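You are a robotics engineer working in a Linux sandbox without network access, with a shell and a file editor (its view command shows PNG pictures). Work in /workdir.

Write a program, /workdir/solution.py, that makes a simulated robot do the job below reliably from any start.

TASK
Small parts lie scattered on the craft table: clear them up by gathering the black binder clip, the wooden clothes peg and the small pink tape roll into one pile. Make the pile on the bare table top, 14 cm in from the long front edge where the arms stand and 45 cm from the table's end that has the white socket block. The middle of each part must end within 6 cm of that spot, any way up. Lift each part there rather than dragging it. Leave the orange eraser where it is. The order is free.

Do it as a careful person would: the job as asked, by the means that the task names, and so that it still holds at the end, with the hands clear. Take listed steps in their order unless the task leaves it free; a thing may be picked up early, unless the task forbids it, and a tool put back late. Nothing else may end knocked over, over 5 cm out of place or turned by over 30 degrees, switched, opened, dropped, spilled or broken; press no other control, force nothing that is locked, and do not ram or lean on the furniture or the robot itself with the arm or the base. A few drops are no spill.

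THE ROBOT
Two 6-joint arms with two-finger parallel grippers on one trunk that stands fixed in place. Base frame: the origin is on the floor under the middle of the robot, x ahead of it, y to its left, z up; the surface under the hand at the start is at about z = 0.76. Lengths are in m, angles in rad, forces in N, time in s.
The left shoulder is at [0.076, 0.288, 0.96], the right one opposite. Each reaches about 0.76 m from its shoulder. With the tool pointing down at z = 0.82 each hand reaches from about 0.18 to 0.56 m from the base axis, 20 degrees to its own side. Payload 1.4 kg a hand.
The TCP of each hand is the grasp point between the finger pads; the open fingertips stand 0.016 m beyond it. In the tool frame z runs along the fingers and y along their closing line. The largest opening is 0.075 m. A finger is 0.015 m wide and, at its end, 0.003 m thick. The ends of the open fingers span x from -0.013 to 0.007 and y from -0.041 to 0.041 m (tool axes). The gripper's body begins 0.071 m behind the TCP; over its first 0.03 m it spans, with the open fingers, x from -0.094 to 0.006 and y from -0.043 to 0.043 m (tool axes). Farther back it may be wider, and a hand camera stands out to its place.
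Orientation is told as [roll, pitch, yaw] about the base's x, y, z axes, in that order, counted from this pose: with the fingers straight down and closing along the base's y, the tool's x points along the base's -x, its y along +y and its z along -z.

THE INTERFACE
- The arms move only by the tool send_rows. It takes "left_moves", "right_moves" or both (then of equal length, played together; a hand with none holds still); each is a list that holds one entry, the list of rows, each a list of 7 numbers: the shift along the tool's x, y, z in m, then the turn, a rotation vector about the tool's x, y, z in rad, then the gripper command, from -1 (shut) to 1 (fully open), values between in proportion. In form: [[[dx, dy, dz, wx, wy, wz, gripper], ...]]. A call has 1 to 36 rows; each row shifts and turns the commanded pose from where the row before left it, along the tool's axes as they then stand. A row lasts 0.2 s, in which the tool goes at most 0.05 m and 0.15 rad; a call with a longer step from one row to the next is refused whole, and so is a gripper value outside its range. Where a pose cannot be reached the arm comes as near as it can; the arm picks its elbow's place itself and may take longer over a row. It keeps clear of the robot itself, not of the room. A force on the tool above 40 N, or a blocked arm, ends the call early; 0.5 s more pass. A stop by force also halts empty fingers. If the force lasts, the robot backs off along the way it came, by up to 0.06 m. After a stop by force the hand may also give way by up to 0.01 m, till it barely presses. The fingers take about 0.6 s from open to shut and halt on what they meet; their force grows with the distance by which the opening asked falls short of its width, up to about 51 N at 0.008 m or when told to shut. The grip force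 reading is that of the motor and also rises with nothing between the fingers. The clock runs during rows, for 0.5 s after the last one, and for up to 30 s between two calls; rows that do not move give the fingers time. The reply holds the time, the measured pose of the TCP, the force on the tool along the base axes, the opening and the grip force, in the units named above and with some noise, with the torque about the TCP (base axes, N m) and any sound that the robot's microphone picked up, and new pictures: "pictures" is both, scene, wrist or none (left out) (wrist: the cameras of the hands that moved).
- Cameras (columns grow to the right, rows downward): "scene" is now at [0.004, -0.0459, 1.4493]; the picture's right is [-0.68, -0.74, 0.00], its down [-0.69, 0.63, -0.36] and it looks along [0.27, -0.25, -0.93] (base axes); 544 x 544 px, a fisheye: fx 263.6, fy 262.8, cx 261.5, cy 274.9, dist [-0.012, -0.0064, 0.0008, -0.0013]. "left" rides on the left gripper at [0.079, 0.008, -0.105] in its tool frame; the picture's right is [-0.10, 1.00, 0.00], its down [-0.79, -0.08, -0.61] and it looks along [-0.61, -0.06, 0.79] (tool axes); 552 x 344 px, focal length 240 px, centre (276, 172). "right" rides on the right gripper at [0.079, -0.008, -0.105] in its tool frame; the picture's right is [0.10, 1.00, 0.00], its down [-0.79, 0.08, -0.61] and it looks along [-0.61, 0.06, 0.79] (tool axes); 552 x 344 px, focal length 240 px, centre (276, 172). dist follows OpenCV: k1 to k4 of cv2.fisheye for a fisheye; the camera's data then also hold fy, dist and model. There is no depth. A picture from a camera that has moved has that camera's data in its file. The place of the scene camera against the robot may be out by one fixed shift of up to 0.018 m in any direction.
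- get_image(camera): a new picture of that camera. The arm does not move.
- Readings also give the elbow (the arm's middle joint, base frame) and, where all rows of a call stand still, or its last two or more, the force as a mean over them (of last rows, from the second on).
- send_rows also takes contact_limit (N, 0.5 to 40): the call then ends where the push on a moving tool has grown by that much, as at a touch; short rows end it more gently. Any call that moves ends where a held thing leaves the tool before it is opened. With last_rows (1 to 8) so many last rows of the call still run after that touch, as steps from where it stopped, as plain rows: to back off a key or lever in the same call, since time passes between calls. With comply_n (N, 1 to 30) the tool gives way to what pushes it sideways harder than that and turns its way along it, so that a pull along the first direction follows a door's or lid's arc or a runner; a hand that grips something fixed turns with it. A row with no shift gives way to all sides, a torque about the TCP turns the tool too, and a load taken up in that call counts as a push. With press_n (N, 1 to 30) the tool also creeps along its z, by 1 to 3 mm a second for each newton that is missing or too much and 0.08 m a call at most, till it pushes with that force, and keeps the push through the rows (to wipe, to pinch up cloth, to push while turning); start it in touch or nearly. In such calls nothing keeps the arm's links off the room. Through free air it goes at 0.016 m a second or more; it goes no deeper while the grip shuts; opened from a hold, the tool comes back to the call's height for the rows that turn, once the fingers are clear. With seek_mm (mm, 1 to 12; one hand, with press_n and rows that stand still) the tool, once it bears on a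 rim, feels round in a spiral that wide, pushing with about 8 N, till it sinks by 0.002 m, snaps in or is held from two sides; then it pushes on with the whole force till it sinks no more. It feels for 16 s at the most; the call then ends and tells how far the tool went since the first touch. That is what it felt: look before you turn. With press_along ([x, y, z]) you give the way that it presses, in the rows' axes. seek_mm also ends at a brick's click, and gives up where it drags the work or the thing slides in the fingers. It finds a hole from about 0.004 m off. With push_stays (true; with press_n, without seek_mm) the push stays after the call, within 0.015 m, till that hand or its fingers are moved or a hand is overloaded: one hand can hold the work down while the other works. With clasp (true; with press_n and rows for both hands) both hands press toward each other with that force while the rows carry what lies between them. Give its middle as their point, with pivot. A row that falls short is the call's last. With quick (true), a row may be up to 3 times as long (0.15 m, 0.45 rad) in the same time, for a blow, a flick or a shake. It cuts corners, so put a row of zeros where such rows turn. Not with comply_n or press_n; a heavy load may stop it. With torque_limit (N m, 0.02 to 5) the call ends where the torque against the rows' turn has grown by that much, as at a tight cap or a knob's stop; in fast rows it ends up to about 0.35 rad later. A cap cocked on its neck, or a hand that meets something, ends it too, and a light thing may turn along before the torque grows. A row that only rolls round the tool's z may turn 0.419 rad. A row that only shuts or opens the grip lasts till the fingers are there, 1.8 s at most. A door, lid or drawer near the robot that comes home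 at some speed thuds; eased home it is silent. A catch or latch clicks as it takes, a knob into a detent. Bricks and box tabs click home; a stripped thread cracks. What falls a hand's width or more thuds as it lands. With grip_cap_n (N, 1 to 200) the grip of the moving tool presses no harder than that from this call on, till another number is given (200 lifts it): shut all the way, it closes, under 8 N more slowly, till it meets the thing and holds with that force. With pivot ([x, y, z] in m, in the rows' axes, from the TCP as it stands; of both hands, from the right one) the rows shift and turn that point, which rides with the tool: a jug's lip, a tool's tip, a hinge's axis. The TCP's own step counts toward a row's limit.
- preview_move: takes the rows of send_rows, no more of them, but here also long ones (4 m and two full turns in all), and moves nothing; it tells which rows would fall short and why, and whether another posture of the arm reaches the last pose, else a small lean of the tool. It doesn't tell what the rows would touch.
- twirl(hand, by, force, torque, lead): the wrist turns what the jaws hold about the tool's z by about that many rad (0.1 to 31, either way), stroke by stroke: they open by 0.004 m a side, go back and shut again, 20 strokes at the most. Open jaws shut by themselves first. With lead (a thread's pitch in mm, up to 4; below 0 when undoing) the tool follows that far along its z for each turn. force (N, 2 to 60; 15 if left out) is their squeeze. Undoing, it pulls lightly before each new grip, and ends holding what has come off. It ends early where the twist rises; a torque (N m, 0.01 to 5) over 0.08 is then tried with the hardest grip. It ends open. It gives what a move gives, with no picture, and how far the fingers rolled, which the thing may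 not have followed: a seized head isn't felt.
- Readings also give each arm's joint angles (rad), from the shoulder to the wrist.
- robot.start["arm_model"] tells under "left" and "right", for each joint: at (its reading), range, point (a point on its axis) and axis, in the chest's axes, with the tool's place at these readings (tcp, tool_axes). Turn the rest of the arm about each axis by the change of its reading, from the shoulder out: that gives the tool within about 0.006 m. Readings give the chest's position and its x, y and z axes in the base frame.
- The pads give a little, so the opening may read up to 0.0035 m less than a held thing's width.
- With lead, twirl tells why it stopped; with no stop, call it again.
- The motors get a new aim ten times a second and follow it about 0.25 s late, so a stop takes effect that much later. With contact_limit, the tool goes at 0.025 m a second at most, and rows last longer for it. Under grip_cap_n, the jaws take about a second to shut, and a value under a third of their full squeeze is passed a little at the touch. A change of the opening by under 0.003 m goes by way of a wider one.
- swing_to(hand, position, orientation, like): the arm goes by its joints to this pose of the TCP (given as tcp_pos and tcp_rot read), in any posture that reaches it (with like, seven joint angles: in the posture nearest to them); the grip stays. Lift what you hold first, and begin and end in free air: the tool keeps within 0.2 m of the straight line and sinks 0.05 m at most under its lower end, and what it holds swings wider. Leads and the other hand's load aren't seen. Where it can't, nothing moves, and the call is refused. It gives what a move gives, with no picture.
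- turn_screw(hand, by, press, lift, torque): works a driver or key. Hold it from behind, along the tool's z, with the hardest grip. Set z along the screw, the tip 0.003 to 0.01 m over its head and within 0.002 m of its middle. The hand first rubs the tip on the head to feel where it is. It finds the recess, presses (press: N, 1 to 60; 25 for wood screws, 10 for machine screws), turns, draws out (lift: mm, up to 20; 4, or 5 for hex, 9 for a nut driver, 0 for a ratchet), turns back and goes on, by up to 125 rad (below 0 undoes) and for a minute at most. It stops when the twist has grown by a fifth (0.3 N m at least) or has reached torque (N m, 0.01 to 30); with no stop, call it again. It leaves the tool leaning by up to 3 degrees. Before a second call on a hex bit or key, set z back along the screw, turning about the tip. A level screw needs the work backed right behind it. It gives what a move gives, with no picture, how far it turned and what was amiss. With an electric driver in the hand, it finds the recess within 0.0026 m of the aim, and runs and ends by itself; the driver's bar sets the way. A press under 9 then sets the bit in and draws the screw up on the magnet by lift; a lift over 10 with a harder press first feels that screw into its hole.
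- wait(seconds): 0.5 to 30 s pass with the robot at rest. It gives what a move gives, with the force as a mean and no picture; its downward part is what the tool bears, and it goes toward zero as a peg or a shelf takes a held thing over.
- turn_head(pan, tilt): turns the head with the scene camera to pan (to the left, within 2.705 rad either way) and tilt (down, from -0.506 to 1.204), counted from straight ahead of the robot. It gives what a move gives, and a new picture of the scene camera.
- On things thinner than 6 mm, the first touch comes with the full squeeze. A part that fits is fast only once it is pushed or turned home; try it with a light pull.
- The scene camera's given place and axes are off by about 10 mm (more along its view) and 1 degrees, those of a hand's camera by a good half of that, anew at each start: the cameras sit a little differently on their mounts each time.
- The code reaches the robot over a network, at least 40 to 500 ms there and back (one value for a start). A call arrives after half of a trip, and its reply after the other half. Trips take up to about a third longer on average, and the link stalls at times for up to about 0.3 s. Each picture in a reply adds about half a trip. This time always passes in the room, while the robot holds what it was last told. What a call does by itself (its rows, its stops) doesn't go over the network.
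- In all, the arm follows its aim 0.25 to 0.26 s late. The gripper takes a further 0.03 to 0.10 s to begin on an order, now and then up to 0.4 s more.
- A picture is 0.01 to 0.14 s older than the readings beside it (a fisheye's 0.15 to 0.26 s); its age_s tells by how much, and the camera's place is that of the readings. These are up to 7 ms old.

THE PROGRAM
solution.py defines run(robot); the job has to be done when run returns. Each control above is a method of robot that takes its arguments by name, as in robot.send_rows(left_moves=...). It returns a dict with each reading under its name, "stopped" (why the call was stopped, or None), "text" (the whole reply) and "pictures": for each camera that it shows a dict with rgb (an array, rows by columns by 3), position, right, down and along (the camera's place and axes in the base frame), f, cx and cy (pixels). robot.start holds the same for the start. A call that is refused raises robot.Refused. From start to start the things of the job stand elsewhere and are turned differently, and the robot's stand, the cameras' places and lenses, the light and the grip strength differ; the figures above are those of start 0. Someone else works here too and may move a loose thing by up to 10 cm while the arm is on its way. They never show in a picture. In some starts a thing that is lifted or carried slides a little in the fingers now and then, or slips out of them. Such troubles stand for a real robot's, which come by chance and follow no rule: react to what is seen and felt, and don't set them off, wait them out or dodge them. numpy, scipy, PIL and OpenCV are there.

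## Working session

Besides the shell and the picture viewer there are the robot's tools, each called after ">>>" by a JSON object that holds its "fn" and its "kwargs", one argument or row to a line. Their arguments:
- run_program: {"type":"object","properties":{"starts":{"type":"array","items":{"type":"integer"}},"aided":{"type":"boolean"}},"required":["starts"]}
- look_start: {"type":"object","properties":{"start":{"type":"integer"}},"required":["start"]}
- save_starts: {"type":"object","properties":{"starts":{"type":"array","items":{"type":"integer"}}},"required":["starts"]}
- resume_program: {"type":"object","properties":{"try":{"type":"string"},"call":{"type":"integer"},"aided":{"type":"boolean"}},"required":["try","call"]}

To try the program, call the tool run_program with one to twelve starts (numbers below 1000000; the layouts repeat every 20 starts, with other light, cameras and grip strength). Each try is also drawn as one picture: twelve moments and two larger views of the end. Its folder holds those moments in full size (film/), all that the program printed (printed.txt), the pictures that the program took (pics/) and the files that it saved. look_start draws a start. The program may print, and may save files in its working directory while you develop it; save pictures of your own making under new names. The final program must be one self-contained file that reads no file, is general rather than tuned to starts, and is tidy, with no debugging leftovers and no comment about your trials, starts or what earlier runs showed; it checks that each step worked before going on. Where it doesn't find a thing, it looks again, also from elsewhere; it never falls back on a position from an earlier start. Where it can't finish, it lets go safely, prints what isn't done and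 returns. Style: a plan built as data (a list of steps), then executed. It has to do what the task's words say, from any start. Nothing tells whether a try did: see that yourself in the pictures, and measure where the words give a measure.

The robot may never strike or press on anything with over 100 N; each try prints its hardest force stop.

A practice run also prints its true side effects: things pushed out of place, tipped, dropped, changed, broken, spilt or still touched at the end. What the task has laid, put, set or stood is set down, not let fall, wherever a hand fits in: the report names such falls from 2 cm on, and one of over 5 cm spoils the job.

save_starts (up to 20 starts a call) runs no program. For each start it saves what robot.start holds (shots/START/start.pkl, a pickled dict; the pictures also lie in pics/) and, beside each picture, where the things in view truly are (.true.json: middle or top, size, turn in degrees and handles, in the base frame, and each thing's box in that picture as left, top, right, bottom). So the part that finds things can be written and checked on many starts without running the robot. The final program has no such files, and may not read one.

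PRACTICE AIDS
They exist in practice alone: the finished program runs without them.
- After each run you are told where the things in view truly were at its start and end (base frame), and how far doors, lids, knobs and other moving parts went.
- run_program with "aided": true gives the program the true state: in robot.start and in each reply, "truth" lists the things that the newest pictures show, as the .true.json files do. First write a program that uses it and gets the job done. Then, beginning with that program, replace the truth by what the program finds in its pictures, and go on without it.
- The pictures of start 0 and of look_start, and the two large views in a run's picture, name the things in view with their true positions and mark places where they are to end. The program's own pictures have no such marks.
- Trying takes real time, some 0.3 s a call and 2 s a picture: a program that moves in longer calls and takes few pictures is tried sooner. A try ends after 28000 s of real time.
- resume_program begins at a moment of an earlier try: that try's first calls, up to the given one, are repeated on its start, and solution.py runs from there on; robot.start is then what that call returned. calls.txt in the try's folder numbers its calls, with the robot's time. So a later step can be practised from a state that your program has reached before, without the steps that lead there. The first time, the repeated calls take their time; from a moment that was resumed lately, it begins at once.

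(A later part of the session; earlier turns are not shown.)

View /workdir/pics/a.png

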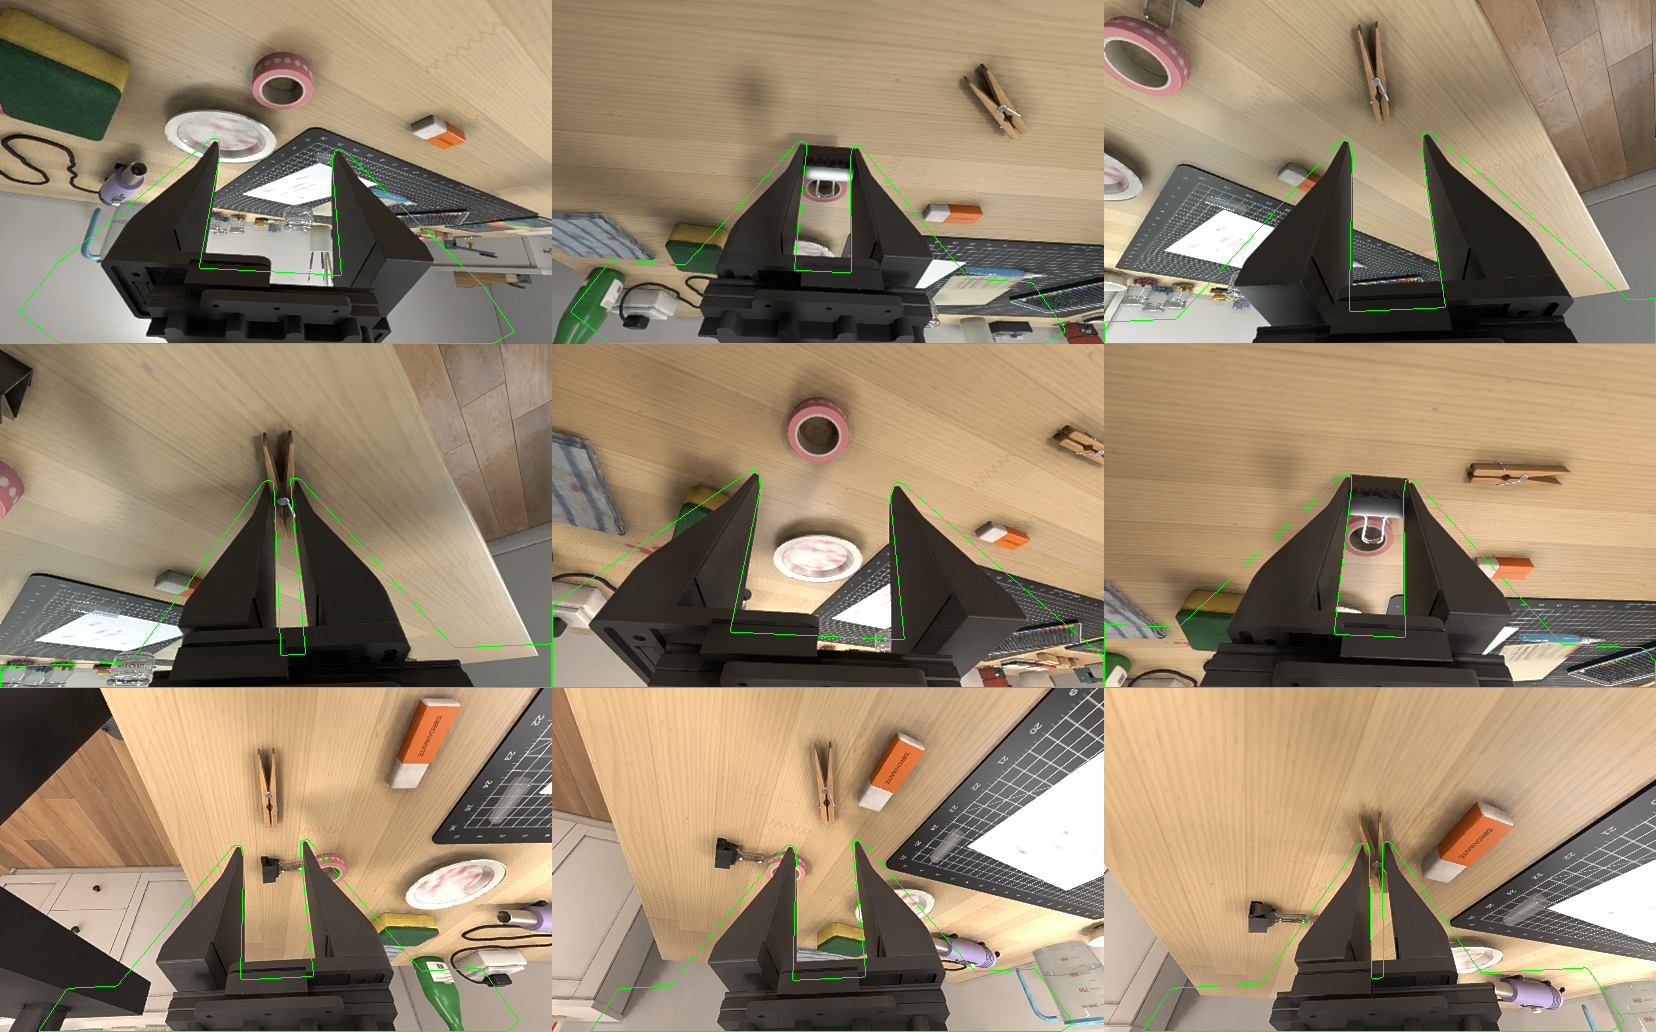

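```bash
cd /workdir; ls; ls dev; ls runs | tail -30; cat dev/vision.py
```

```text
dev
pics
runs
shots
solution.py
start0
aided.py
cal.py
clipv.py
data.py
feat.py
kin.py
lib.py
masks.pkl
mont.py
tips.py
tips2.py
vision.py
vt.py
002_start1
003_start0
004_start1
004_start2
005_start1
005_start2
005_start3
005_start9
006_start10
006_start11
006_start12
006_start14
006_start18
006_start19
006_start20
006_start4
006_start5
006_start6
006_start7
006_start8
from dataclasses import dataclass

import cv2
import numpy as np
from scipy.optimize import least_squares
from scipy.spatial import cKDTree
from scipy.spatial.transform import Rotation

TABLE_Z = 0.76
SPOT_FROM_FRONT = 0.14
SPOT_FROM_END = 0.45
FULL_OPENING = 0.075
UP = np.array([0.0, 0.0, 1.0])
TOOL_DOWN = np.diag([-1.0, 1.0, -1.0])
TIP = np.array([0.0, 0.0, 0.016])  # between the fingertips, tool frame


# ---------------------------------------------------------------- geometry

def rot(vector):
    return Rotation.from_rotvec(vector).as_matrix()


def heading(angle):
    return np.array([np.cos(angle), np.sin(angle)])


def turned(points, angle):
    """Plane points turned about the origin."""
    c, s = np.cos(angle), np.sin(angle)
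    return np.asarray(points) @ np.array([[c, s], [-s, c]])


def wrapped(angle, period=2 * np.pi):
    return (angle + period / 2) % period - period / 2


def ramp(value, low, high):
    return np.clip((value - low) / (high - low), 0, 1)


def box(xs, ys, zs):
    return np.array([(x, y, z) for x in xs for y in ys for z in zs])


def disc(radius, zs):
    return np.array([(*radius * heading(a), z) for a in np.arange(24) * np.pi / 12 for z in zs])


def project(picture, points):
    """Pixels of base-frame points; far outside the picture for points behind the camera."""
    ray = points - picture["position"]
    x, y, z = ray @ picture["right"], ray @ picture["down"], ray @ picture["along"]
    if picture.get("model") == "fisheye":
        radius = np.hypot(x, y) + 1e-9
        angle = np.arctan2(radius, z)
        scale = angle * np.polyval([*picture["dist"][::-1], 1], angle ** 2) / radius
    else:
        scale = 1 / np.maximum(z, 1e-4)
    return np.stack([picture["cx"] + picture["f"] * scale * x,
                     picture["cy"] + picture.get("fy", picture["f"]) * scale * y], -1)


def fill_hull(image, pixels, value=1):
    hull = cv2.convexHull(np.round(np.clip(pixels, -2000, 2000) * 16).astype(np.int32))
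    return cv2.fillConvexPoly(image, hull, value, shift=4)


def grown(mask, radius):
    kernel = cv2.getStructuringElement(cv2.MORPH_ELLIPSE, (2 * radius + 1,) * 2)
    return cv2.dilate(mask.astype(np.uint8), kernel) > 0


# ---------------------------------------------------------------- the parts

@dataclass(eq=False)
class Part:
    """A part in its own frame: origin on the table under the grasp, jaws closing along y."""
    name: str
    body: np.ndarray          # corners of the solid that shows in pictures
    colour: object            # top view -> how much each cell looks like the body
    period: float             # the turn after which it looks the same; 0 if it is round
    width: float              # between the jaws
    middle: float = 0.0       # x of the middle of the whole part
    hole: np.ndarray = None
    wires: np.ndarray = None


def pink(view):
    return ramp(np.minimum(view.red / 0.3, -view.yellow / 0.3), 0.25, 0.55)


def black(view):
    """Dark, or colourless right beside something dark, as a glint is."""
    dark = ramp(-view.light, 0.55, 0.85) * (view.red < 0.2)
    grey = ramp(-view.light - 2 * (view.red + view.yellow), 0.6, 0.9) * (view.red < 0.1)
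    return np.maximum(dark, grey * grown((dark > 0.9) & view.seen, view.cells(0.009)))


def tan(view):
    """A little warmer than the table, but away from anything really orange."""
    orange = (view.red > 0.42) & (view.light > -0.9) & (view.yellow > 0)
    warm = ramp(view.red + 0.6 * view.yellow, 0.05, 0.13) * (view.yellow > -0.03)
    return warm * ~grown(cv2.medianBlur(orange.astype(np.uint8), 5), view.cells(0.004))


TAPE = Part("tape roll", disc(0.022, (0, 0.015)), pink, 0, 0.044, hole=disc(0.017, (0.015,)))
CLIP = Part("binder clip",
            np.array([(x, y, z) for x, z in ((-0.010, 0), (-0.005, 0.016), (0.012, 0.003), (0.012, 0))
                      for y in (-0.016, 0.016)]),
            black, 2 * np.pi, 0.032, middle=0.016, wires=box((0.020, 0.042), (-0.006, 0.006), (0.002,)))
PEG = Part("clothes peg", box((-0.035, 0.035), (-0.006, 0.006), (0, 0.010)), tan, np.pi, 0.013)
PARTS = (TAPE, CLIP, PEG)


@dataclass
class Sighting:
    part: Part
    xy: np.ndarray
    yaw: float
    score: float = 1.0

    def placed(self, points):
        """Points of the part's frame, laid where it was seen; z stays the height over the table."""
        return np.c_[self.xy + turned(points[:, :2], self.yaw), points[:, 2]]

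    @property
    def middle(self):
        return self.xy + self.part.middle * heading(self.yaw)


@dataclass
class Edge:
    """A straight edge of the table; inward is the heading from it onto the top."""
    xy: np.ndarray
    inward: float

    def depth(self, points):
        return (points - self.xy) @ heading(self.inward)


# ---------------------------------------------------------------- seeing

class TopView:
    """A picture laid flat on a level plane, its colours counted from those of the bare wood."""

    def __init__(self, picture, centre, reach, cell, level=TABLE_Z, edges=()):
        self.camera, self.cell, self.level = picture["position"], cell, level
        self.origin = np.asarray(centre) - reach
        self.xy = self.origin + cell * np.stack(
            np.indices(np.round(2 * np.broadcast_to(reach, 2) / cell).astype(int)), -1)
        pixels = project(picture, np.dstack([self.xy, np.full(self.xy.shape[:2], level)]))
        pixels = np.clip(pixels, -9, 9999).astype(np.float32)
        clear = picture.get("clear", np.ones(picture["rgb"].shape[:2])).astype(np.float32)
        self.seen = cv2.remap(clear, pixels, None, cv2.INTER_LINEAR) > 0.99
        smooth = cv2.GaussianBlur(picture["rgb"].astype(np.float32), (0, 0), 0.6)
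        r, g, b = cv2.split(np.log(cv2.remap(smooth, pixels, None, cv2.INTER_LINEAR) + 5))
        self.raw = np.dstack([r - g, g - b, g])
        self.set_table(edges)

    def cells(self, length):
        return max(1, int(round(length / self.cell)))

    def set_table(self, edges):
        """Take the table to lie within these edges, and learn the colour of its wood."""
        self.table = np.ones_like(self.seen)
        for edge in edges:
            self.table &= edge.depth(self.xy) > 0
        sample = self.seen & self.table
        if edges:
            sample &= edges[0].depth(self.xy) < 0.27
        if sample.sum() < 100:
            self.seen[:] = False
            sample = ~self.seen
        sample &= self.raw[..., 2] >= np.percentile(self.raw[sample][:, 2], 90) - 0.8
        wood = np.broadcast_to(np.median(self.raw[sample], axis=0), self.raw.shape)
        for tolerance, darkest in ((1.3, -1.0), (1.0, -0.6), (1.0, -0.4)):
            red, yellow, light = cv2.split(self.raw - wood)
            bare = (np.hypot(red / 0.045, yellow / 0.07) < tolerance) & (light > darkest)
            bare &= self.seen & self.table
            wood = self.spread(self.raw, bare, 0.012, self.spread(self.raw, bare, 0.05, wood))
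        self.red, self.yellow, self.light = cv2.split(self.raw - wood)

    def spread(self, values, mask, radius, default):
        """The local mean of the masked values, giving way to the default where there are few."""
        size = (2 * self.cells(radius) + 1,) * 2
        weight = cv2.blur(cv2.blur(mask.astype(np.float32), size), size)[..., None]
        total = cv2.blur(cv2.blur(values * mask[..., None], size), size)
        return (total + 0.03 * default) / (weight + 0.03)

    def outline(self, points):
        """Where points at a height over the plane show in the view, as (column, row)."""
        height = self.camera[2] - self.level
        shown = self.camera[:2] + (points[:, :2] - self.camera[:2]) * height / (height - points[:, 2:])
        return ((shown - self.origin) / self.cell)[:, ::-1]

    def find_edge(self, guess, span, length):
        """The line near the guess where wood meets something else, or None.

        It is sought within span of the guess, along length[0] to length[1] from the guess's point.
        """
        steps, band = np.arange(*length, 0.003), self.cells(0.008)
        offsets = np.arange(-self.cells(span) - band, self.cells(span) + band + 1) * self.cell
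        layers = np.dstack([self.raw, np.hypot(self.red / 0.06, self.yellow / 0.1) < 1,
                            self.seen]).astype(np.float32)
        best, best_score = None, 0.45
        for inward in guess.inward + np.radians(np.arange(-8, 8.1, 0.5)):
            grid = guess.xy + turned(np.stack(np.meshgrid(offsets, steps), -1), inward)
            cells = ((grid - self.origin) / self.cell)[..., ::-1].astype(np.float32)
            sums = np.cumsum(cv2.remap(layers, cells, None, cv2.INTER_LINEAR), axis=1) / band
            inner = sums[:, 2 * band:] - sums[:, band:-band]
            outer = sums[:, band:-band] - sums[:, :-2 * band]
            seen = np.minimum(inner[..., 4], outer[..., 4]) > 0.99
            change = np.linalg.norm((outer - inner)[..., :3] / (0.06, 0.12, 0.8), axis=2)
            score = (np.tanh(change) * inner[..., 3] * seen).sum(0) / np.maximum(seen.sum(0), 25)
            at = score.argmax()
            if score[at] > best_score:
                point = grid[seen[:, at], at + band].mean(0)
                best, best_score = Edge(point, inward), score[at]
        self.edge_score = best_score
        return best

    def find(self, part):
        """The places where the part's outline fits its colour, best first."""
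        known = self.seen & self.table
        colour = (part.colour(self) * known).astype(np.float32)
        blobs = cv2.GaussianBlur(colour, (0, 0), 0.009 / self.cell)
        blobs -= cv2.GaussianBlur(colour, (0, 0), 0.025 / self.cell)
        peaks = (blobs > 0.05) & (blobs == cv2.dilate(blobs, np.ones((self.cells(0.04),) * 2)))
        peaks = np.argwhere(peaks)[np.argsort(-blobs[peaks])[:6]]
        fits = [self.fit(part, colour, known, peak) for peak in peaks]
        return sorted(fits, key=lambda fit: -fit.score)

    def fit(self, part, colour, known, peak):
        """Slide and turn the part's outline about a peak of its colour for the best overlap."""
        size, slide = self.cells(0.055), self.cells(0.028)

        def crop(layer):
            wide = np.pad(layer.astype(np.float32), size + slide)
            return wide[peak[0]:, peak[1]:][:2 * (size + slide) + 1, :2 * (size + slide) + 1]

        def stencil(points):
            pixels = self.outline(trial.placed(points)) - peak[::-1] + size
            return fill_hull(np.zeros((2 * size + 1,) * 2, np.uint8), pixels) > 0

        def total(layer, mask):
            return cv2.matchTemplate(layer, mask.astype(np.float32), cv2.TM_CCORR)

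        if part.wires is not None:
            bright = np.clip(self.light * 100 + 150, 0, 255).astype(np.uint8)
            thin = cv2.absdiff(bright, cv2.medianBlur(bright, 2 * self.cells(0.005) + 1)) / 100
            wires = crop(ramp(thin, 0.04, 0.2) * known * ~grown(colour > 0.5, self.cells(0.003)))
        colour, unknown = crop(colour), 1 - crop(known)
        best = Sighting(part, self.xy[tuple(peak)], 0.0, -1.0)
        for yaw in np.arange(0, max(part.period, 0.01), np.radians(3)):
            trial = Sighting(part, self.xy[tuple(peak)], yaw)
            body = stencil(part.body)
            rim = grown(body, self.cells(0.008)) & ~body
            if part.hole is not None:
                body &= ~stencil(part.hole)
            score = total(colour, body) / (
                body.sum() - 0.6 * total(unknown, body) + total(colour, rim) + 0.1 * total(unknown, rim))
            if part.wires is not None:
                handle = stencil(part.wires)
                score *= 0.85 + 0.5 * total(wires, handle) / max(handle.sum(), 1)
            at = np.array(np.unravel_index(score.argmax(), score.shape))
            if score.max() > best.score:
                best = Sighting(part, trial.xy + (at - slide) * self.cell, yaw, float(score.max()))
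        return best


def finger_corners(opening, side):
    """The corners of a hull round one finger, in the tool frame."""
    half = opening / 2
    corners = np.r_[box((-0.005, 0.003), (half, half + 0.003), (0.016,)),
                    box((-0.020, 0.007), (half, half + 0.014), (-0.030,)),
                    box((-0.045, 0.008), (half, half + 0.030), (-0.071,))]
    return corners * (1, side, 1)


def fingertip_pixels(pictures):
    """The open fingertips: the two peaks of the dark shape that all the pictures share."""
    top, left = 105, 150
    brightest = np.max([cv2.GaussianBlur(p["rgb"][top:225, left:400, 0], (0, 0), 0.7) for p in pictures], 0)
    bright = np.log(brightest + 5.0)
    dark = bright < np.mean(np.percentile(bright, (4, 50)))
    labels = cv2.connectedComponents(dark.astype(np.uint8))[1]
    fingers = dark & np.isin(labels, labels[-1])
    skyline = np.where(fingers.any(0), fingers.argmax(0), len(fingers))
    columns = np.arange(len(skyline))
    first = skyline.argmin()
    second = np.where(abs(columns - first) > 90, skyline, len(fingers)).argmin()
    return np.array([(left + columns[(abs(columns - peak) < 12) & (skyline <= skyline[peak] + 3)].mean(),
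                      top + skyline[peak]) for peak in sorted((first, second))])
```

```bash
cd /workdir; cat dev/aided.py
```

```text
import numpy as np, pickle
from scipy.spatial.transform import Rotation as Rot
np.set_printoptions(precision=4,suppress=True,linewidth=200)
DOWN=np.diag([-1.,1.,-1.])
TIP=np.array([-0.002,0,0.016])
UP=np.array([0,0,1.])
def rot(v): return Rot.from_rotvec(v).as_matrix()
def ori(yaw,tilt): return rot([0,0,yaw])@rot([0,-tilt,0])@DOWN
def unit(a): return np.array([np.cos(a),np.sin(a),0])
def wrap(a): return (a+np.pi)%(2*np.pi)-np.pi
LOG=[]
import builtins
def print(*a): builtins.print(*a,file=open('out.txt','a'))
class Arm:
    def __init__(s,robot,side):
        s.r=robot;s.side=side;s.take(robot.start);s.cp,s.cR=s.p.copy(),s.R.copy();s.g=0.075
        m=robot.start['arm_model'][side];k=[0,1,3,4,5,6]
        s.at,s.rng,s.pt,s.ax=(np.array(m[n])[k] for n in('at','range','point','axis'))
        s.pt=s.pt+robot.start['chest position'];s.tcp0=np.array(m['tcp'])+robot.start['chest position'];s.R0=np.array(m['tool_axes']).T
    def ik(s,P,R):
        P=np.atleast_2d(P);R=np.reshape(R,(-1,3,3));q=np.tile(s.at,(len(P),1))
        lo,hi=s.rng[:,0]+0.12,s.rng[:,1]-0.12;lo[2]=0.6
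        for it in range(25):
            A=np.tile(np.eye(3),(len(P),1,1));t=np.zeros((len(P),3));ax=[];pt=[]
            for i in range(6):
                ax.append(A@s.ax[i]);pt.append(A@s.pt[i]+t)
                A=A@rot(np.outer(q[:,i]-s.at[i],s.ax[i]));t=pt[-1]-A@s.pt[i]
            p=A@s.tcp0+t
            e=np.c_[P-p,0.2*Rot.from_matrix(R@(A@s.R0).transpose(0,2,1)).as_rotvec()]
            J=np.stack([np.c_[np.cross(a,p-o),0.2*a] for a,o in zip(ax,pt)],-1)
            dq=np.linalg.solve(J.transpose(0,2,1)@J+1e-4*np.eye(6),(J.transpose(0,2,1)@e[...,None]))[...,0]
            q=np.clip(q+np.clip(dq,-.4,.4),lo,hi)
        return np.linalg.norm(e,axis=1)<0.001
    def take(s,o):
        s.o=o;s.p=np.array(o[s.side+'_tcp_pos']);s.R=Rot.from_euler('xyz',o[s.side+'_tcp_rot']).as_matrix()@DOWN
        s.tip=s.p+s.R@TIP;s.w=o[s.side+'_grip_width']
    def go(s,tip,R=None,g=None,step=0.035,hold=0,tag='',**kw):
        R=s.cR if R is None else R
        s.g=s.g if g is None else g
        g=float(s.g/0.075*2-1)
        p=np.array(tip,float)-R@TIP
        w=Rot.from_matrix(s.cR.T@R).as_rotvec()
        n=max(1,int(np.ceil(max(np.linalg.norm(p-s.cp)/step,np.linalg.norm(w)/0.12))))
        rows=[];Rc=s.cR
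        for i in range(n):
            rows.append([*map(float,Rc.T@(p-s.cp)/n),*map(float,w/n),g]);Rc=Rc@rot(w/n)
        rows+=[[0,0,0,0,0,0,g]]*hold
        o=s.r.send_rows(**{s.side+'_moves':[rows]},**kw)
        s.cp,s.cR=p,R;s.take(o);LOG.append((s.side,tag,p,R,o))
        print(s.side,tag,'t',o['time'],'tip',s.tip,'err',((s.p-p)*1000).round(1),'rerr',np.degrees(Rot.from_matrix(s.R@R.T).as_rotvec()).round(1),'F',o[s.side+'_wrist_force'],'w',s.w,o[s.side+'_finger_force'],o['stopped'],o['text'].split('head pan')[1].split('\n')[1:])
        if o['stopped'] or 'out of reach' in o['text']: print('RESYNC');s.cp,s.cR=s.p.copy(),s.R.copy()
        for t in o.get('truth',[]): TH[t['name']]=t
        return o
    def view(s,tip,yaw,tilt,**kw):
        ts=tilt+np.radians(np.arange(0,50,2.5));Rs=np.array([ori(yaw,t) for t in ts])
        ok=s.ik(np.array(tip)-Rs@TIP,Rs)
        if not ok.any(): print('NOVIEW');return
        print('tilt',np.degrees(ts[np.argmax(ok)]))
        return s.go(tip,Rs[np.argmax(ok)],hold=1,**kw)
    @property
    def aim(s): return s.cp+s.cR@TIP
TH={}
def target(name):
    t=TH[name];c=np.array([*t['centre'][:2],0.76]);y=np.radians(t['yaw'])
    if name=='binder clip': return c-0.016*unit(y+np.pi/2),y+np.pi/2
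    return c,(y if name=='clothes peg' else None)
def run(robot):
    for t in robot.start['truth']: TH[t['name']]=t
    LOG.append(('', 'start',None,None,robot.start))
    arms={k:Arm(robot,k) for k in('left','right')}
    L,Rr=arms['left'],arms['right']
    goal=np.array([*TH['front table edge']['top'][:2],0.76])+[0.005,-0.4,0]
    def park(a,**kw): a.view([0.27,0.42 if a.side=='left' else -0.42,0.96],0,0.0,g=0.075,tag='park',**kw)
    park(L,pictures='wrist');park(Rr,pictures='wrist')
    o=robot.turn_head(pan=-0.1,tilt=1.0);LOG.append(('','scene',None,None,o))
    for t in o['truth']: TH[t['name']]=t
    for a,pp in((Rr,[(0.32,-0.27),(0.33,-0.08)]),(L,[(0.32,0.27),(0.33,0.1)])):
        for p in pp: a.view([*p,0.96],0,0.15,g=0.075 if abs(p[1])<0.2 else 0.003,tag='survey',pictures='wrist')
        park(a)
    c=goal+[-0.14,-0.45,0]
    Rr.view(c+[0.03,0.04,0.10],0,-0.1,tag='corner',pictures='wrist')
    Rr.view(c+[0.03,0.25,0.10],0,-0.1,tag='edge',pictures='wrist')
    Rr.view(c+[0.03,0.45,0.10],0,-0.1,tag='edge',pictures='wrist')
    for name,a,slot,op,wd in(('paper tape roll',Rr,[0.027,-0.012],0.075,0.044),('binder clip',Rr,[-0.027,-0.012],0.06,0.032),('clothes peg',L,[0,0.028],0.04,0.014)):
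        for attempt in range(3):
            P,y=target(name)
            az=np.arctan2(*(P-a.pt[0])[1::-1])
            Q=goal+[*slot,0];azq=np.arctan2(*(Q-a.pt[0])[1::-1])
            yq=azq if y is None else 0
            cand=[(yy,t) for t in np.radians(np.arange(0,41,2.5)) for yy in([az] if y is None else sorted([wrap(y),wrap(y+np.pi)],key=lambda v:abs(v-az)))]
            ok=np.ones(len(cand),bool)
            for h in(0,0.05):
                for X,yf in((P,None),(Q,yq)):
                    Rs=np.array([ori(yy if yf is None else yf,t) for yy,t in cand])
                    ok&=a.ik(X+h*UP-Rs@TIP,Rs)
            if not ok.any(): print('NO PLAN',name);break
            yaw,tilt=cand[np.argmax(ok)];R=ori(yaw,tilt)
            print('PLAN',name,P,np.degrees([yaw,tilt,az]))
            lead=unit(yaw)*0.006*np.tan(tilt)
            a.go(P+lead+0.07*UP,R,g=op,tag='hover '+name,hold=1,pictures='wrist')
            if np.linalg.norm(target(name)[0]-P)>0.004: print('MOVED');continue
            a.go(P+lead+0.025*UP,tag='low '+name,hold=1,pictures='wrist')
            if np.linalg.norm(target(name)[0]-P)>0.004: print('MOVED');continue
            d=P+lead-a.tip;d[2]=0
            a.go(a.aim+d-0.036*UP,step=0.008,tag='touch '+name,hold=1,pictures='wrist')
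            zt=a.tip[2];aim=a.aim;aim[2]=zt
            a.go(aim,tag='ease')
            a.go(aim,g=0,tag='shut '+name,grip_cap_n=18,hold=1,pictures='wrist')
            print('  shift',target(name)[0]-P,TH[name])
            a.go(aim+0.04*UP,step=0.012,tag='lift '+name,pictures='wrist')
            print('  ',TH[name])
            Rq=ori(yq,tilt)
            cen=np.array([*TH[name]['centre'][:2],0.76])
            off=rot([0,0,yq-yaw])@(P+lead-cen)
            a.go(Q+off+0.04*UP,Rq,step=0.025,tag='carry '+name,hold=1,pictures='wrist')
            print('  ',TH[name])
            if a.w<0.005:
                print('LOST');a.go(a.aim+0.08*UP,g=0.075,pictures='both',tag='lost');continue
            a.go(Q+off-0.011*UP,step=0.008,tag='down '+name,hold=1,pictures='wrist')
            print('  ',TH[name])
            aim=a.aim;aim[2]=a.tip[2]
            a.go(aim,tag='ease')
            a.go(aim,g=a.w+0.012,tag='open',hold=1)
            a.go(aim+0.06*UP,step=0.015,tag='rise '+name,hold=1,pictures='wrist')
            print('  RESULT',name,np.array(TH[name]['centre'])-Q,TH[name])
            break
        if name!='paper tape roll':
            a.view([*(goal[:2]-[0.03,0]),0.87],0,0,g=0.075,tag='check',pictures='wrist');park(a)
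    o=robot.get_image(camera='scene');LOG.append(('','scene',None,None,o))
    pickle.dump(LOG,open('log.pkl','wb'))
```

```bash
cd /workdir; cat dev/vt.py dev/data.py dev/lib.py dev/mont.py
```

```text
import sys; sys.path.insert(0,'/workdir/dev')
from vision import *
from data import frames
import pickle
np.set_printoptions(precision=1,suppress=True,linewidth=200)
NAMES={'tape roll':'paper tape roll','binder clip':'binder clip','clothes peg':'clothes peg'}
def tool(f):
    o=f['o'];s=f['cam']
    return np.array(o[s+'_tcp_pos']),Rotation.from_euler('xyz',o[s+'_tcp_rot']).as_matrix()@TOOL_DOWN
def prep(pat='00[56]_*'):
    FF=list(frames(pat))
    for run in sorted({f['run'] for f in FF}):
        for cam in('right','left'):
            F=[f for f in FF if f['run']==run and f['cam']==cam and f['o'][cam+'_grip_width']>0.073 and f['tag'] in('start','park','survey')]
            T=fingertip_pixels([f['pic'] for f in F]);p,R=tool(F[0]);pic=F[0]['pic']
            tips=p+np.array([[0.002,-0.039,0.016],[0.002,0.039,0.016]])@R.T
            s=least_squares(lambda x:(project(pic,tips-R@x)-T).ravel(),np.zeros(3),x_scale=0.01)
            if np.abs(s.fun).max()>1.2 or np.abs(s.x).max()>0.02: print('bad',run,cam,s.fun,s.x*1000)
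            for f in FF:
                if f['run']==run and f['cam']==cam:
                    p,R=tool(f);pic=f['pic']=dict(f['pic'],position=f['pic']['position']+R@s.x)
                    m=np.zeros(pic['rgb'].shape[:2],np.uint8);w=f['o'][cam+'_grip_width']
                    for c in(finger_corners(w,1),finger_corners(w,-1),box((-0.06,0.008),(-0.068,0.068),(-0.071,-0.085))):
                        fill_hull(m,project(pic,p+c@R.T))
                    pic['clear']=~grown(m,2);f['tip']=p+R@TIP
    for f in FF:
        e=np.array(f['th']['front table edge']['top'][:2]);f['goal']=e+[0.005,-0.4];f['corner']=f['goal']-[0.14,0.45]
    return FF
def grid(A,n,out='/workdir/pics/a.png'):
    A=list(A)
    while len(A)%n: A.append(A[0]*0)
    cv2.imwrite(out,np.vstack([np.hstack(A[i:i+n]) for i in range(0,len(A),n)])[...,::-1])
if __name__=='__main__':
    FF=prep();A=[]
    for f in FF:
        if f['tag'] in('hover clothes peg','hover paper tape roll','carry binder clip','shut clothes peg') and f['run'] in('005_start1','006_start11','005_start9'):
            im=f['pic']['rgb'].copy();cs,_=cv2.findContours((~f['pic']['clear']).astype(np.uint8),cv2.RETR_LIST,1);cv2.drawContours(im,cs,-1,(0,255,0),1);A.append(im)
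    grid(A[:9],3)
import pickle,glob,numpy as np
def runs(pat='00[56]_*'):
    for d in sorted(glob.glob('/workdir/runs/'+pat)):
        try: L=pickle.load(open(d+'/log.pkl','rb'))
        except FileNotFoundError: continue
        yield d.split('/')[-1],L
def frames(pat='00[56]_*'):
    for name,L in runs(pat):
        TH={}
        for i,(side,tag,p,R,o) in enumerate(L):
            for t in o.get('truth',[]): TH[t['name']]=t
            for c,pic in o.get('pictures',{}).items():
                yield dict(run=name,i=i,cam=c,tag=tag,pic=pic,o=o,th=dict(TH))
import pickle,json,numpy as np,cv2
def load(i):
    s=pickle.load(open(f'/workdir/shots/{i}/start.pkl','rb'))
    th={}
    for c in ['scene','left','right']:
        for t in json.load(open(f'/workdir/shots/{i}/pics/000_{c}.true.json'))['things']:
            th[t['name']]=t
    return s,th
def project(p,P):
    d=np.asarray(P)-p['position']
    x=d@p['right'];y=d@p['down'];z=d@p['along']
    if p.get('model')=='fisheye':
        r=np.hypot(x,y);t=np.arctan2(r,z);k=p['dist']
        td=t*(1+k[0]*t**2+k[1]*t**4+k[2]*t**6+k[3]*t**8)
        return np.stack([p['cx']+p['f']*td*x/r,p['cy']+p['fy']*td*y/r],-1)
    z=np.where(z>1e-3,z,np.nan)
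    return np.stack([p['cx']+p['f']*x/z,p['cy']+p['f']*y/z],-1)
def top(p,x0=0.15,x1=0.8,y0=-0.65,y1=0.55,res=0.002,z=0.76):
    xs=np.arange(x1,x0,-res);ys=np.arange(y1,y0,-res)
    X,Y=np.meshgrid(xs,ys,indexing='ij')
    uv=np.nan_to_num(project(p,np.stack([X,Y,np.full_like(X,z)],-1)),nan=-10).astype(np.float32)
    return cv2.remap(p['rgb'],uv[...,0],uv[...,1],cv2.INTER_LINEAR),lambda x,y:(int(round((y1-y)/res)),int(round((x1-x)/res)))
import sys
from PIL import Image, ImageDraw
def mont(files,out,cols=3,scale=1):
    ims=[Image.open(f).convert('RGB') for f in files]
    w=max(i.width for i in ims);h=max(i.height for i in ims)
    W=Image.new('RGB',(w*cols,h*((len(ims)+cols-1)//cols)))
    for j,(i,f) in enumerate(zip(ims,files)):
        ImageDraw.Draw(i).text((3,3),'/'.join(f.split('/')[-3::2]),fill=(255,255,0))
        W.paste(i,((j%cols)*w,(j//cols)*h))
    if scale!=1: W=W.resize((int(W.width*scale),int(W.height*scale)),Image.LANCZOS)
    W.save(out)
if __name__=='__main__': mont(sys.argv[2:],sys.argv[1])
```

```bash
cd /workdir; time python3 dev/vt.py; ls runs/006_start4 runs/006_start4/pics | head -80; head -c 6000 runs/006_start4/out.txt
```

```text
bad 006_start5 left [ 0.1  1.2 -0.1 -1.2] [ 3.2  1.4 -2.9]
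runs/006_start4:
calls.txt
film
film.png
log.pkl
out.txt
pics
printed.txt
solution.py

runs/006_start4/pics:
000_left.json
000_left.png
000_right.json
000_right.png
000_scene.json
000_scene.png
001_left.json
001_left.png
002_right.json
002_right.png
004_scene.json
004_scene.png
005_right.json
005_right.png
006_right.json
006_right.png
009_left.json
009_left.png
010_left.json
010_left.png
013_right.json
013_right.png
014_right.json
014_right.png
015_right.json
015_right.png
017_right.json
017_right.png
018_right.json
018_right.png
019_right.json
019_right.png
021_right.json
021_right.png
022_right.json
022_right.png
024_right.json
024_right.png
026_right.json
026_right.png
027_right.json
027_right.png
028_right.json
028_right.png
032_right.json
032_right.png
033_right.json
033_right.png
035_right.json
035_right.png
036_right.json
036_right.png
038_right.json
038_right.png
040_right.json
040_right.png
041_right.json
041_right.png
043_right.json
043_right.png
043_scene.json
043_scene.png
044_right.json
044_right.png
045_right.json
045_right.png
046_right.json
046_right.png
049_right.json
tilt 0.0
left park t 3.0 tip [0.2671 0.4224 0.9591] err [-2.9  2.2 -0.9] rerr [0.5 0.  0.3] F [-3.4, -1.9, -3.0] w 0.0752 0.0 None []
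tilt 0.0
right park t 5.4 tip [ 0.2697 -0.419   0.9571] err [-0.2  1.  -2.9] rerr [ 0.1  0.3 -0.3] F [-0.2, 0.5, -0.2] w 0.075 0.1 None []
tilt 8.594366926962348
right survey t 8.8 tip [ 0.3153 -0.27    0.9563] err [-4.5 -0.1 -3.6] rerr [0.4 0.6 0.6] F [-2.7, -0.6, -0.7] w 0.0044 0.1 None []
tilt 8.594366926962348
right survey t 10.9 tip [ 0.3273 -0.0804  0.9594] err [-2.6 -0.5 -0.6] rerr [0.4 0.1 0.3] F [-3.1, -2.5, -2.2] w 0.0749 0.1 None []
tilt 0.0
right park t 13.8 tip [ 0.2686 -0.4191  0.9613] err [-1.4  1.   1.3] rerr [-0.3 -0.2 -0.2] F [-3.5, 2.0, -2.1] w 0.0749 0.0 None []
tilt 8.594366926962348
left survey t 15.7 tip [0.316  0.2704 0.9585] err [-3.8  0.5 -1.4] rerr [-0.3  0.7 -0.4] F [-3.3, 1.5, -2.9] w 0.0023 0.1 None []
tilt 8.594366926962348
left survey t 17.7 tip [0.3257 0.0995 0.9583] err [-4.3 -0.3 -1.7] rerr [-0.6 -0.1 -0.3] F [-2.9, 2.3, -1.8] w 0.0746 0.1 None []
tilt 0.0
left park t 20.6 tip [0.2712 0.4203 0.9599] err [ 1.2  0.2 -0.1] rerr [ 0.4 -0.1  0.3] F [-2.7, -1.5, -2.7] w 0.0746 0.0 None []
tilt -5.729577951308233
right corner t 22.5 tip [ 0.3577 -0.4582  0.8637] err [-2.4  1.7  3.7] rerr [ 0.4 -0.3  0.1] F [-4.7, 1.4, 0.0] w 0.0749 0.1 None []
tilt -5.729577951308233
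right edge t 24.6 tip [ 0.3571 -0.2501  0.8578] err [-2.7  0.  -2.2] rerr [-0.3  0.6  0.2] F [-1.3, -1.6, -1.9] w 0.0749 0.0 None []
tilt -5.729577951308233
right edge t 26.8 tip [ 0.3604 -0.0484  0.8644] err [0.2 1.6 4.4] rerr [ 0.1 -0.7  0.3] F [-5.1, -3.4, -1.2] w 0.0749 0.1 None []
PLAN paper tape roll [ 0.553 -0.205  0.76 ] [10.9295  7.5    10.9295]
right hover paper tape roll t 29.4 tip [ 0.5561 -0.2032  0.8328] err [2.2 1.6 2.8] rerr [-0.  -0.4 -0.1] F [7.8, 2.1, 0.8] w 0.0749 0.0 None []
MOVED
PLAN paper tape roll [ 0.53  -0.164  0.76 ] [16.1609  7.5    16.1609]
right hover paper tape roll t 30.7 tip [ 0.5307 -0.1639  0.825 ] err [ 0.2 -0.1 -4.9] rerr [-0.2  0.8 -0.2] F [12.9, 3.5, -0.1] w 0.0749 0.0 None []
MOVED
PLAN paper tape roll [ 0.525 -0.155  0.76 ] [17.3414  7.5    17.3414]
right hover paper tape roll t 31.9 tip [ 0.5261 -0.1554  0.8283] err [ 0.5 -0.6 -1.7] rerr [-0.2  0.7 -0. ] F [-2.5, -1.2, -0.3] w 0.0749 0.1 None []
right low paper tape roll t 33.2 tip [ 0.5281 -0.1548  0.7907] err [ 2.2 -0.   5.7] rerr [ 0.1 -0.4 -0. ] F [-1.7, -0.6, 1.1] w 0.0749 0.1 None []
right touch paper tape roll t 35.2 tip [ 0.528  -0.1544  0.7615] err [ 4.3  0.3 12.4] rerr [ 0.2 -1.  -0.1] F [2.3, -0.2, 4.1] w 0.0749 0.1 None []
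right ease t 36.1 tip [ 0.5265 -0.1551  0.7622] err [ 2.9 -0.3  0.7] rerr [ 0.1 -0.7 -0.1] F [2.2, 0.8, -0.8] w 0.0749 0.1 None []
right shut paper tape roll t 39.5 tip [ 0.5236 -0.1554  0.762 ] err [ 0.2 -0.6  0.5] rerr [-0.1 -0.1 -0.1] F [3.2, 0.3, 0.4] w 0.0406 15.8 None []
  shift [ 0.001 -0.003  0.   ] {'name': 'paper tape roll', 'centre': [0.526, -0.158, 0.767], 'size': [0.045, 0.043, 0.015], 'yaw': 161.0, 'tilt': 1, 'foot_top_z': [0.759, 0.776]}
right lift paper tape roll t 41.1 tip [ 0.5204 -0.1567  0.7926] err [-2.7 -1.8 -8.8] rerr [-0.4  1.  -0.1] F [-1.8, -0.5, -1.7] w 0.0406 16.8 None []
   {'name': 'paper tape roll', 'centre': [0.522, -0.159, 0.798], 'size': [0.045, 0.043, 0.015], 'yaw': 161.0, 'tilt': 2, 'foot_top_z': [0.79, 0.806]}
right carry paper tape roll t 42.8 tip [ 0.5    -0.0584  0.8059] err [ 0.  -1.3  5.9] rerr [ 0.3 -0.5 -0. ] F [-0.6, -0.8, 0.9] w 0.0406 16.2 None []
   {'name': 'paper tape roll', 'centre': [0.502, -0.062, 0.811], 'size': [0.045, 0.043, 0.015], 'yaw': 172.0, 'tilt': 1, 'foot_top_z': [0.803, 0.819]}
right down paper tape roll t 45.1 tip [ 0.5044 -0.0565  0.7658] err [ 4.3  0.5 16.7] rerr [ 0.5 -0.9 -0.1] F [6.6, 4.6, 6.3] w 0.0409 16.2 None []
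   {'name': 'paper tape roll', 'centre': [0.506, -0.06, 0.767], 'size': [0.045, 0.043, 0.015], 'yaw': 172.0, 'tilt': 1, 'foot_top_z': [0.759, 0.775]}
right ease t 46.1 tip [ 0.5034 -0.0562  0.7672] err [3.3 0.8 1.3] rerr [ 0.4 -0.8 -0. ] F [2.4, 0.2, -0.5] w 0.0409 16.6 None []
right open t 47.1 tip [ 0.5012 -0.0582  0.7701] err [ 1.3 -1.1  4.3] rerr [ 0.1 -0.2 -0.1] F [-5.4, -2.4, 0.3] w 0.0529 0.2 None []
right rise paper tape roll t 48.8 tip [ 0.4984 -0.0593  0.8194] err [-1.3 -2.1 -6.4] rerr [-0.3  0.6 -0. ] F [-1.0, -0.7, -1.2] w 0.0529 0.1 None []
  RESULT paper tape roll [0.008 0.002 0.007] {'name': 'paper tape roll', 'centre': [0.505, -0.06, 0.767], 'size': [0.045, 0.043, 0.015], 'yaw': 172.0, 'tilt': 0, 'foot_top_z': [0.759, 0.774]}
PLAN binder clip [ 0.4663 -0.2947  0.76  ] [-67.       0.       0.7717]
right hover binder clip t 52.5 tip [ 0.4646 -0.2965  0.8239] err [-1.6 -1.6 -6.1] rerr [-0.5  0.5  0.4] F [5.6, -0.4, -1.1] w 0.0601 0.0 None []
right low binder clip t 53.9 tip [ 0.4698 -0.2958  0.7889] err [ 3.3 -0.9  3.9] rerr [-0.6 -0.9  0.3] F [0.4, 0.0, 1.5] w 0.0601 0.0 None []
right touch binder clip t 55.8 tip [ 0.4663 -0.2952  0.7583] err [ 3.4 -1.4  9.3] rerr [-0.6 -0.9  0.2] F [1.4, -0.7, 4.4] w 0.0601 0.1 None []
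right ease t 56.7 tip [ 0.4659 -0.2954  0.7588] err [ 3.  -1.6  0.5] rerr [-0.6 -0.8  0.2] F [0.7, -0.3, 0.1] w 0.0601 0.1 None []
right shut binder clip t 59.6 tip [ 0.4616 -0.2953  0.7592] err [-1.  -1.5  0.9] rerr [-0.5  0.2 -0.1] F [-2.7, -0.1, -0.1] w 0.0318 16.6 None []
  shift [-0.0027 -0.0009  0.    ] {'name': 'binder clip', 'centre': [0.457, -0.281, 0.769], 'size': [0.032, 0.053, 0.017], 'yaw': 24.0, 'tilt': 1, 'foot_top_z': [0.759, 0.778]}
right lift binder clip t 62.1 tip [ 0.458  -0.2947  0.7913] err [-4.4 -0.9 -7. ] rerr [-0.5  1.1  0. ] F [-0.6, -0.4, -1.2] w 0.014 0.1 stopped in row 4 (right hand): the held thing left the tool; the commanded pose is now the measured one ['stopped in row 4 (right hand): the held thing left the tool; the commanded pose is now the measured one']
RESYNC
   {'name': 'binder clip', 'centre': [0.443, -0.259, 0.768], 'size': [0.032, 0.053, 0.017], 'yaw': 23.0, 'tilt': 0, 'foot_top_z': [0.759,
real	0m1.406s
user	0m1.092s
sys	0m0.445s
```

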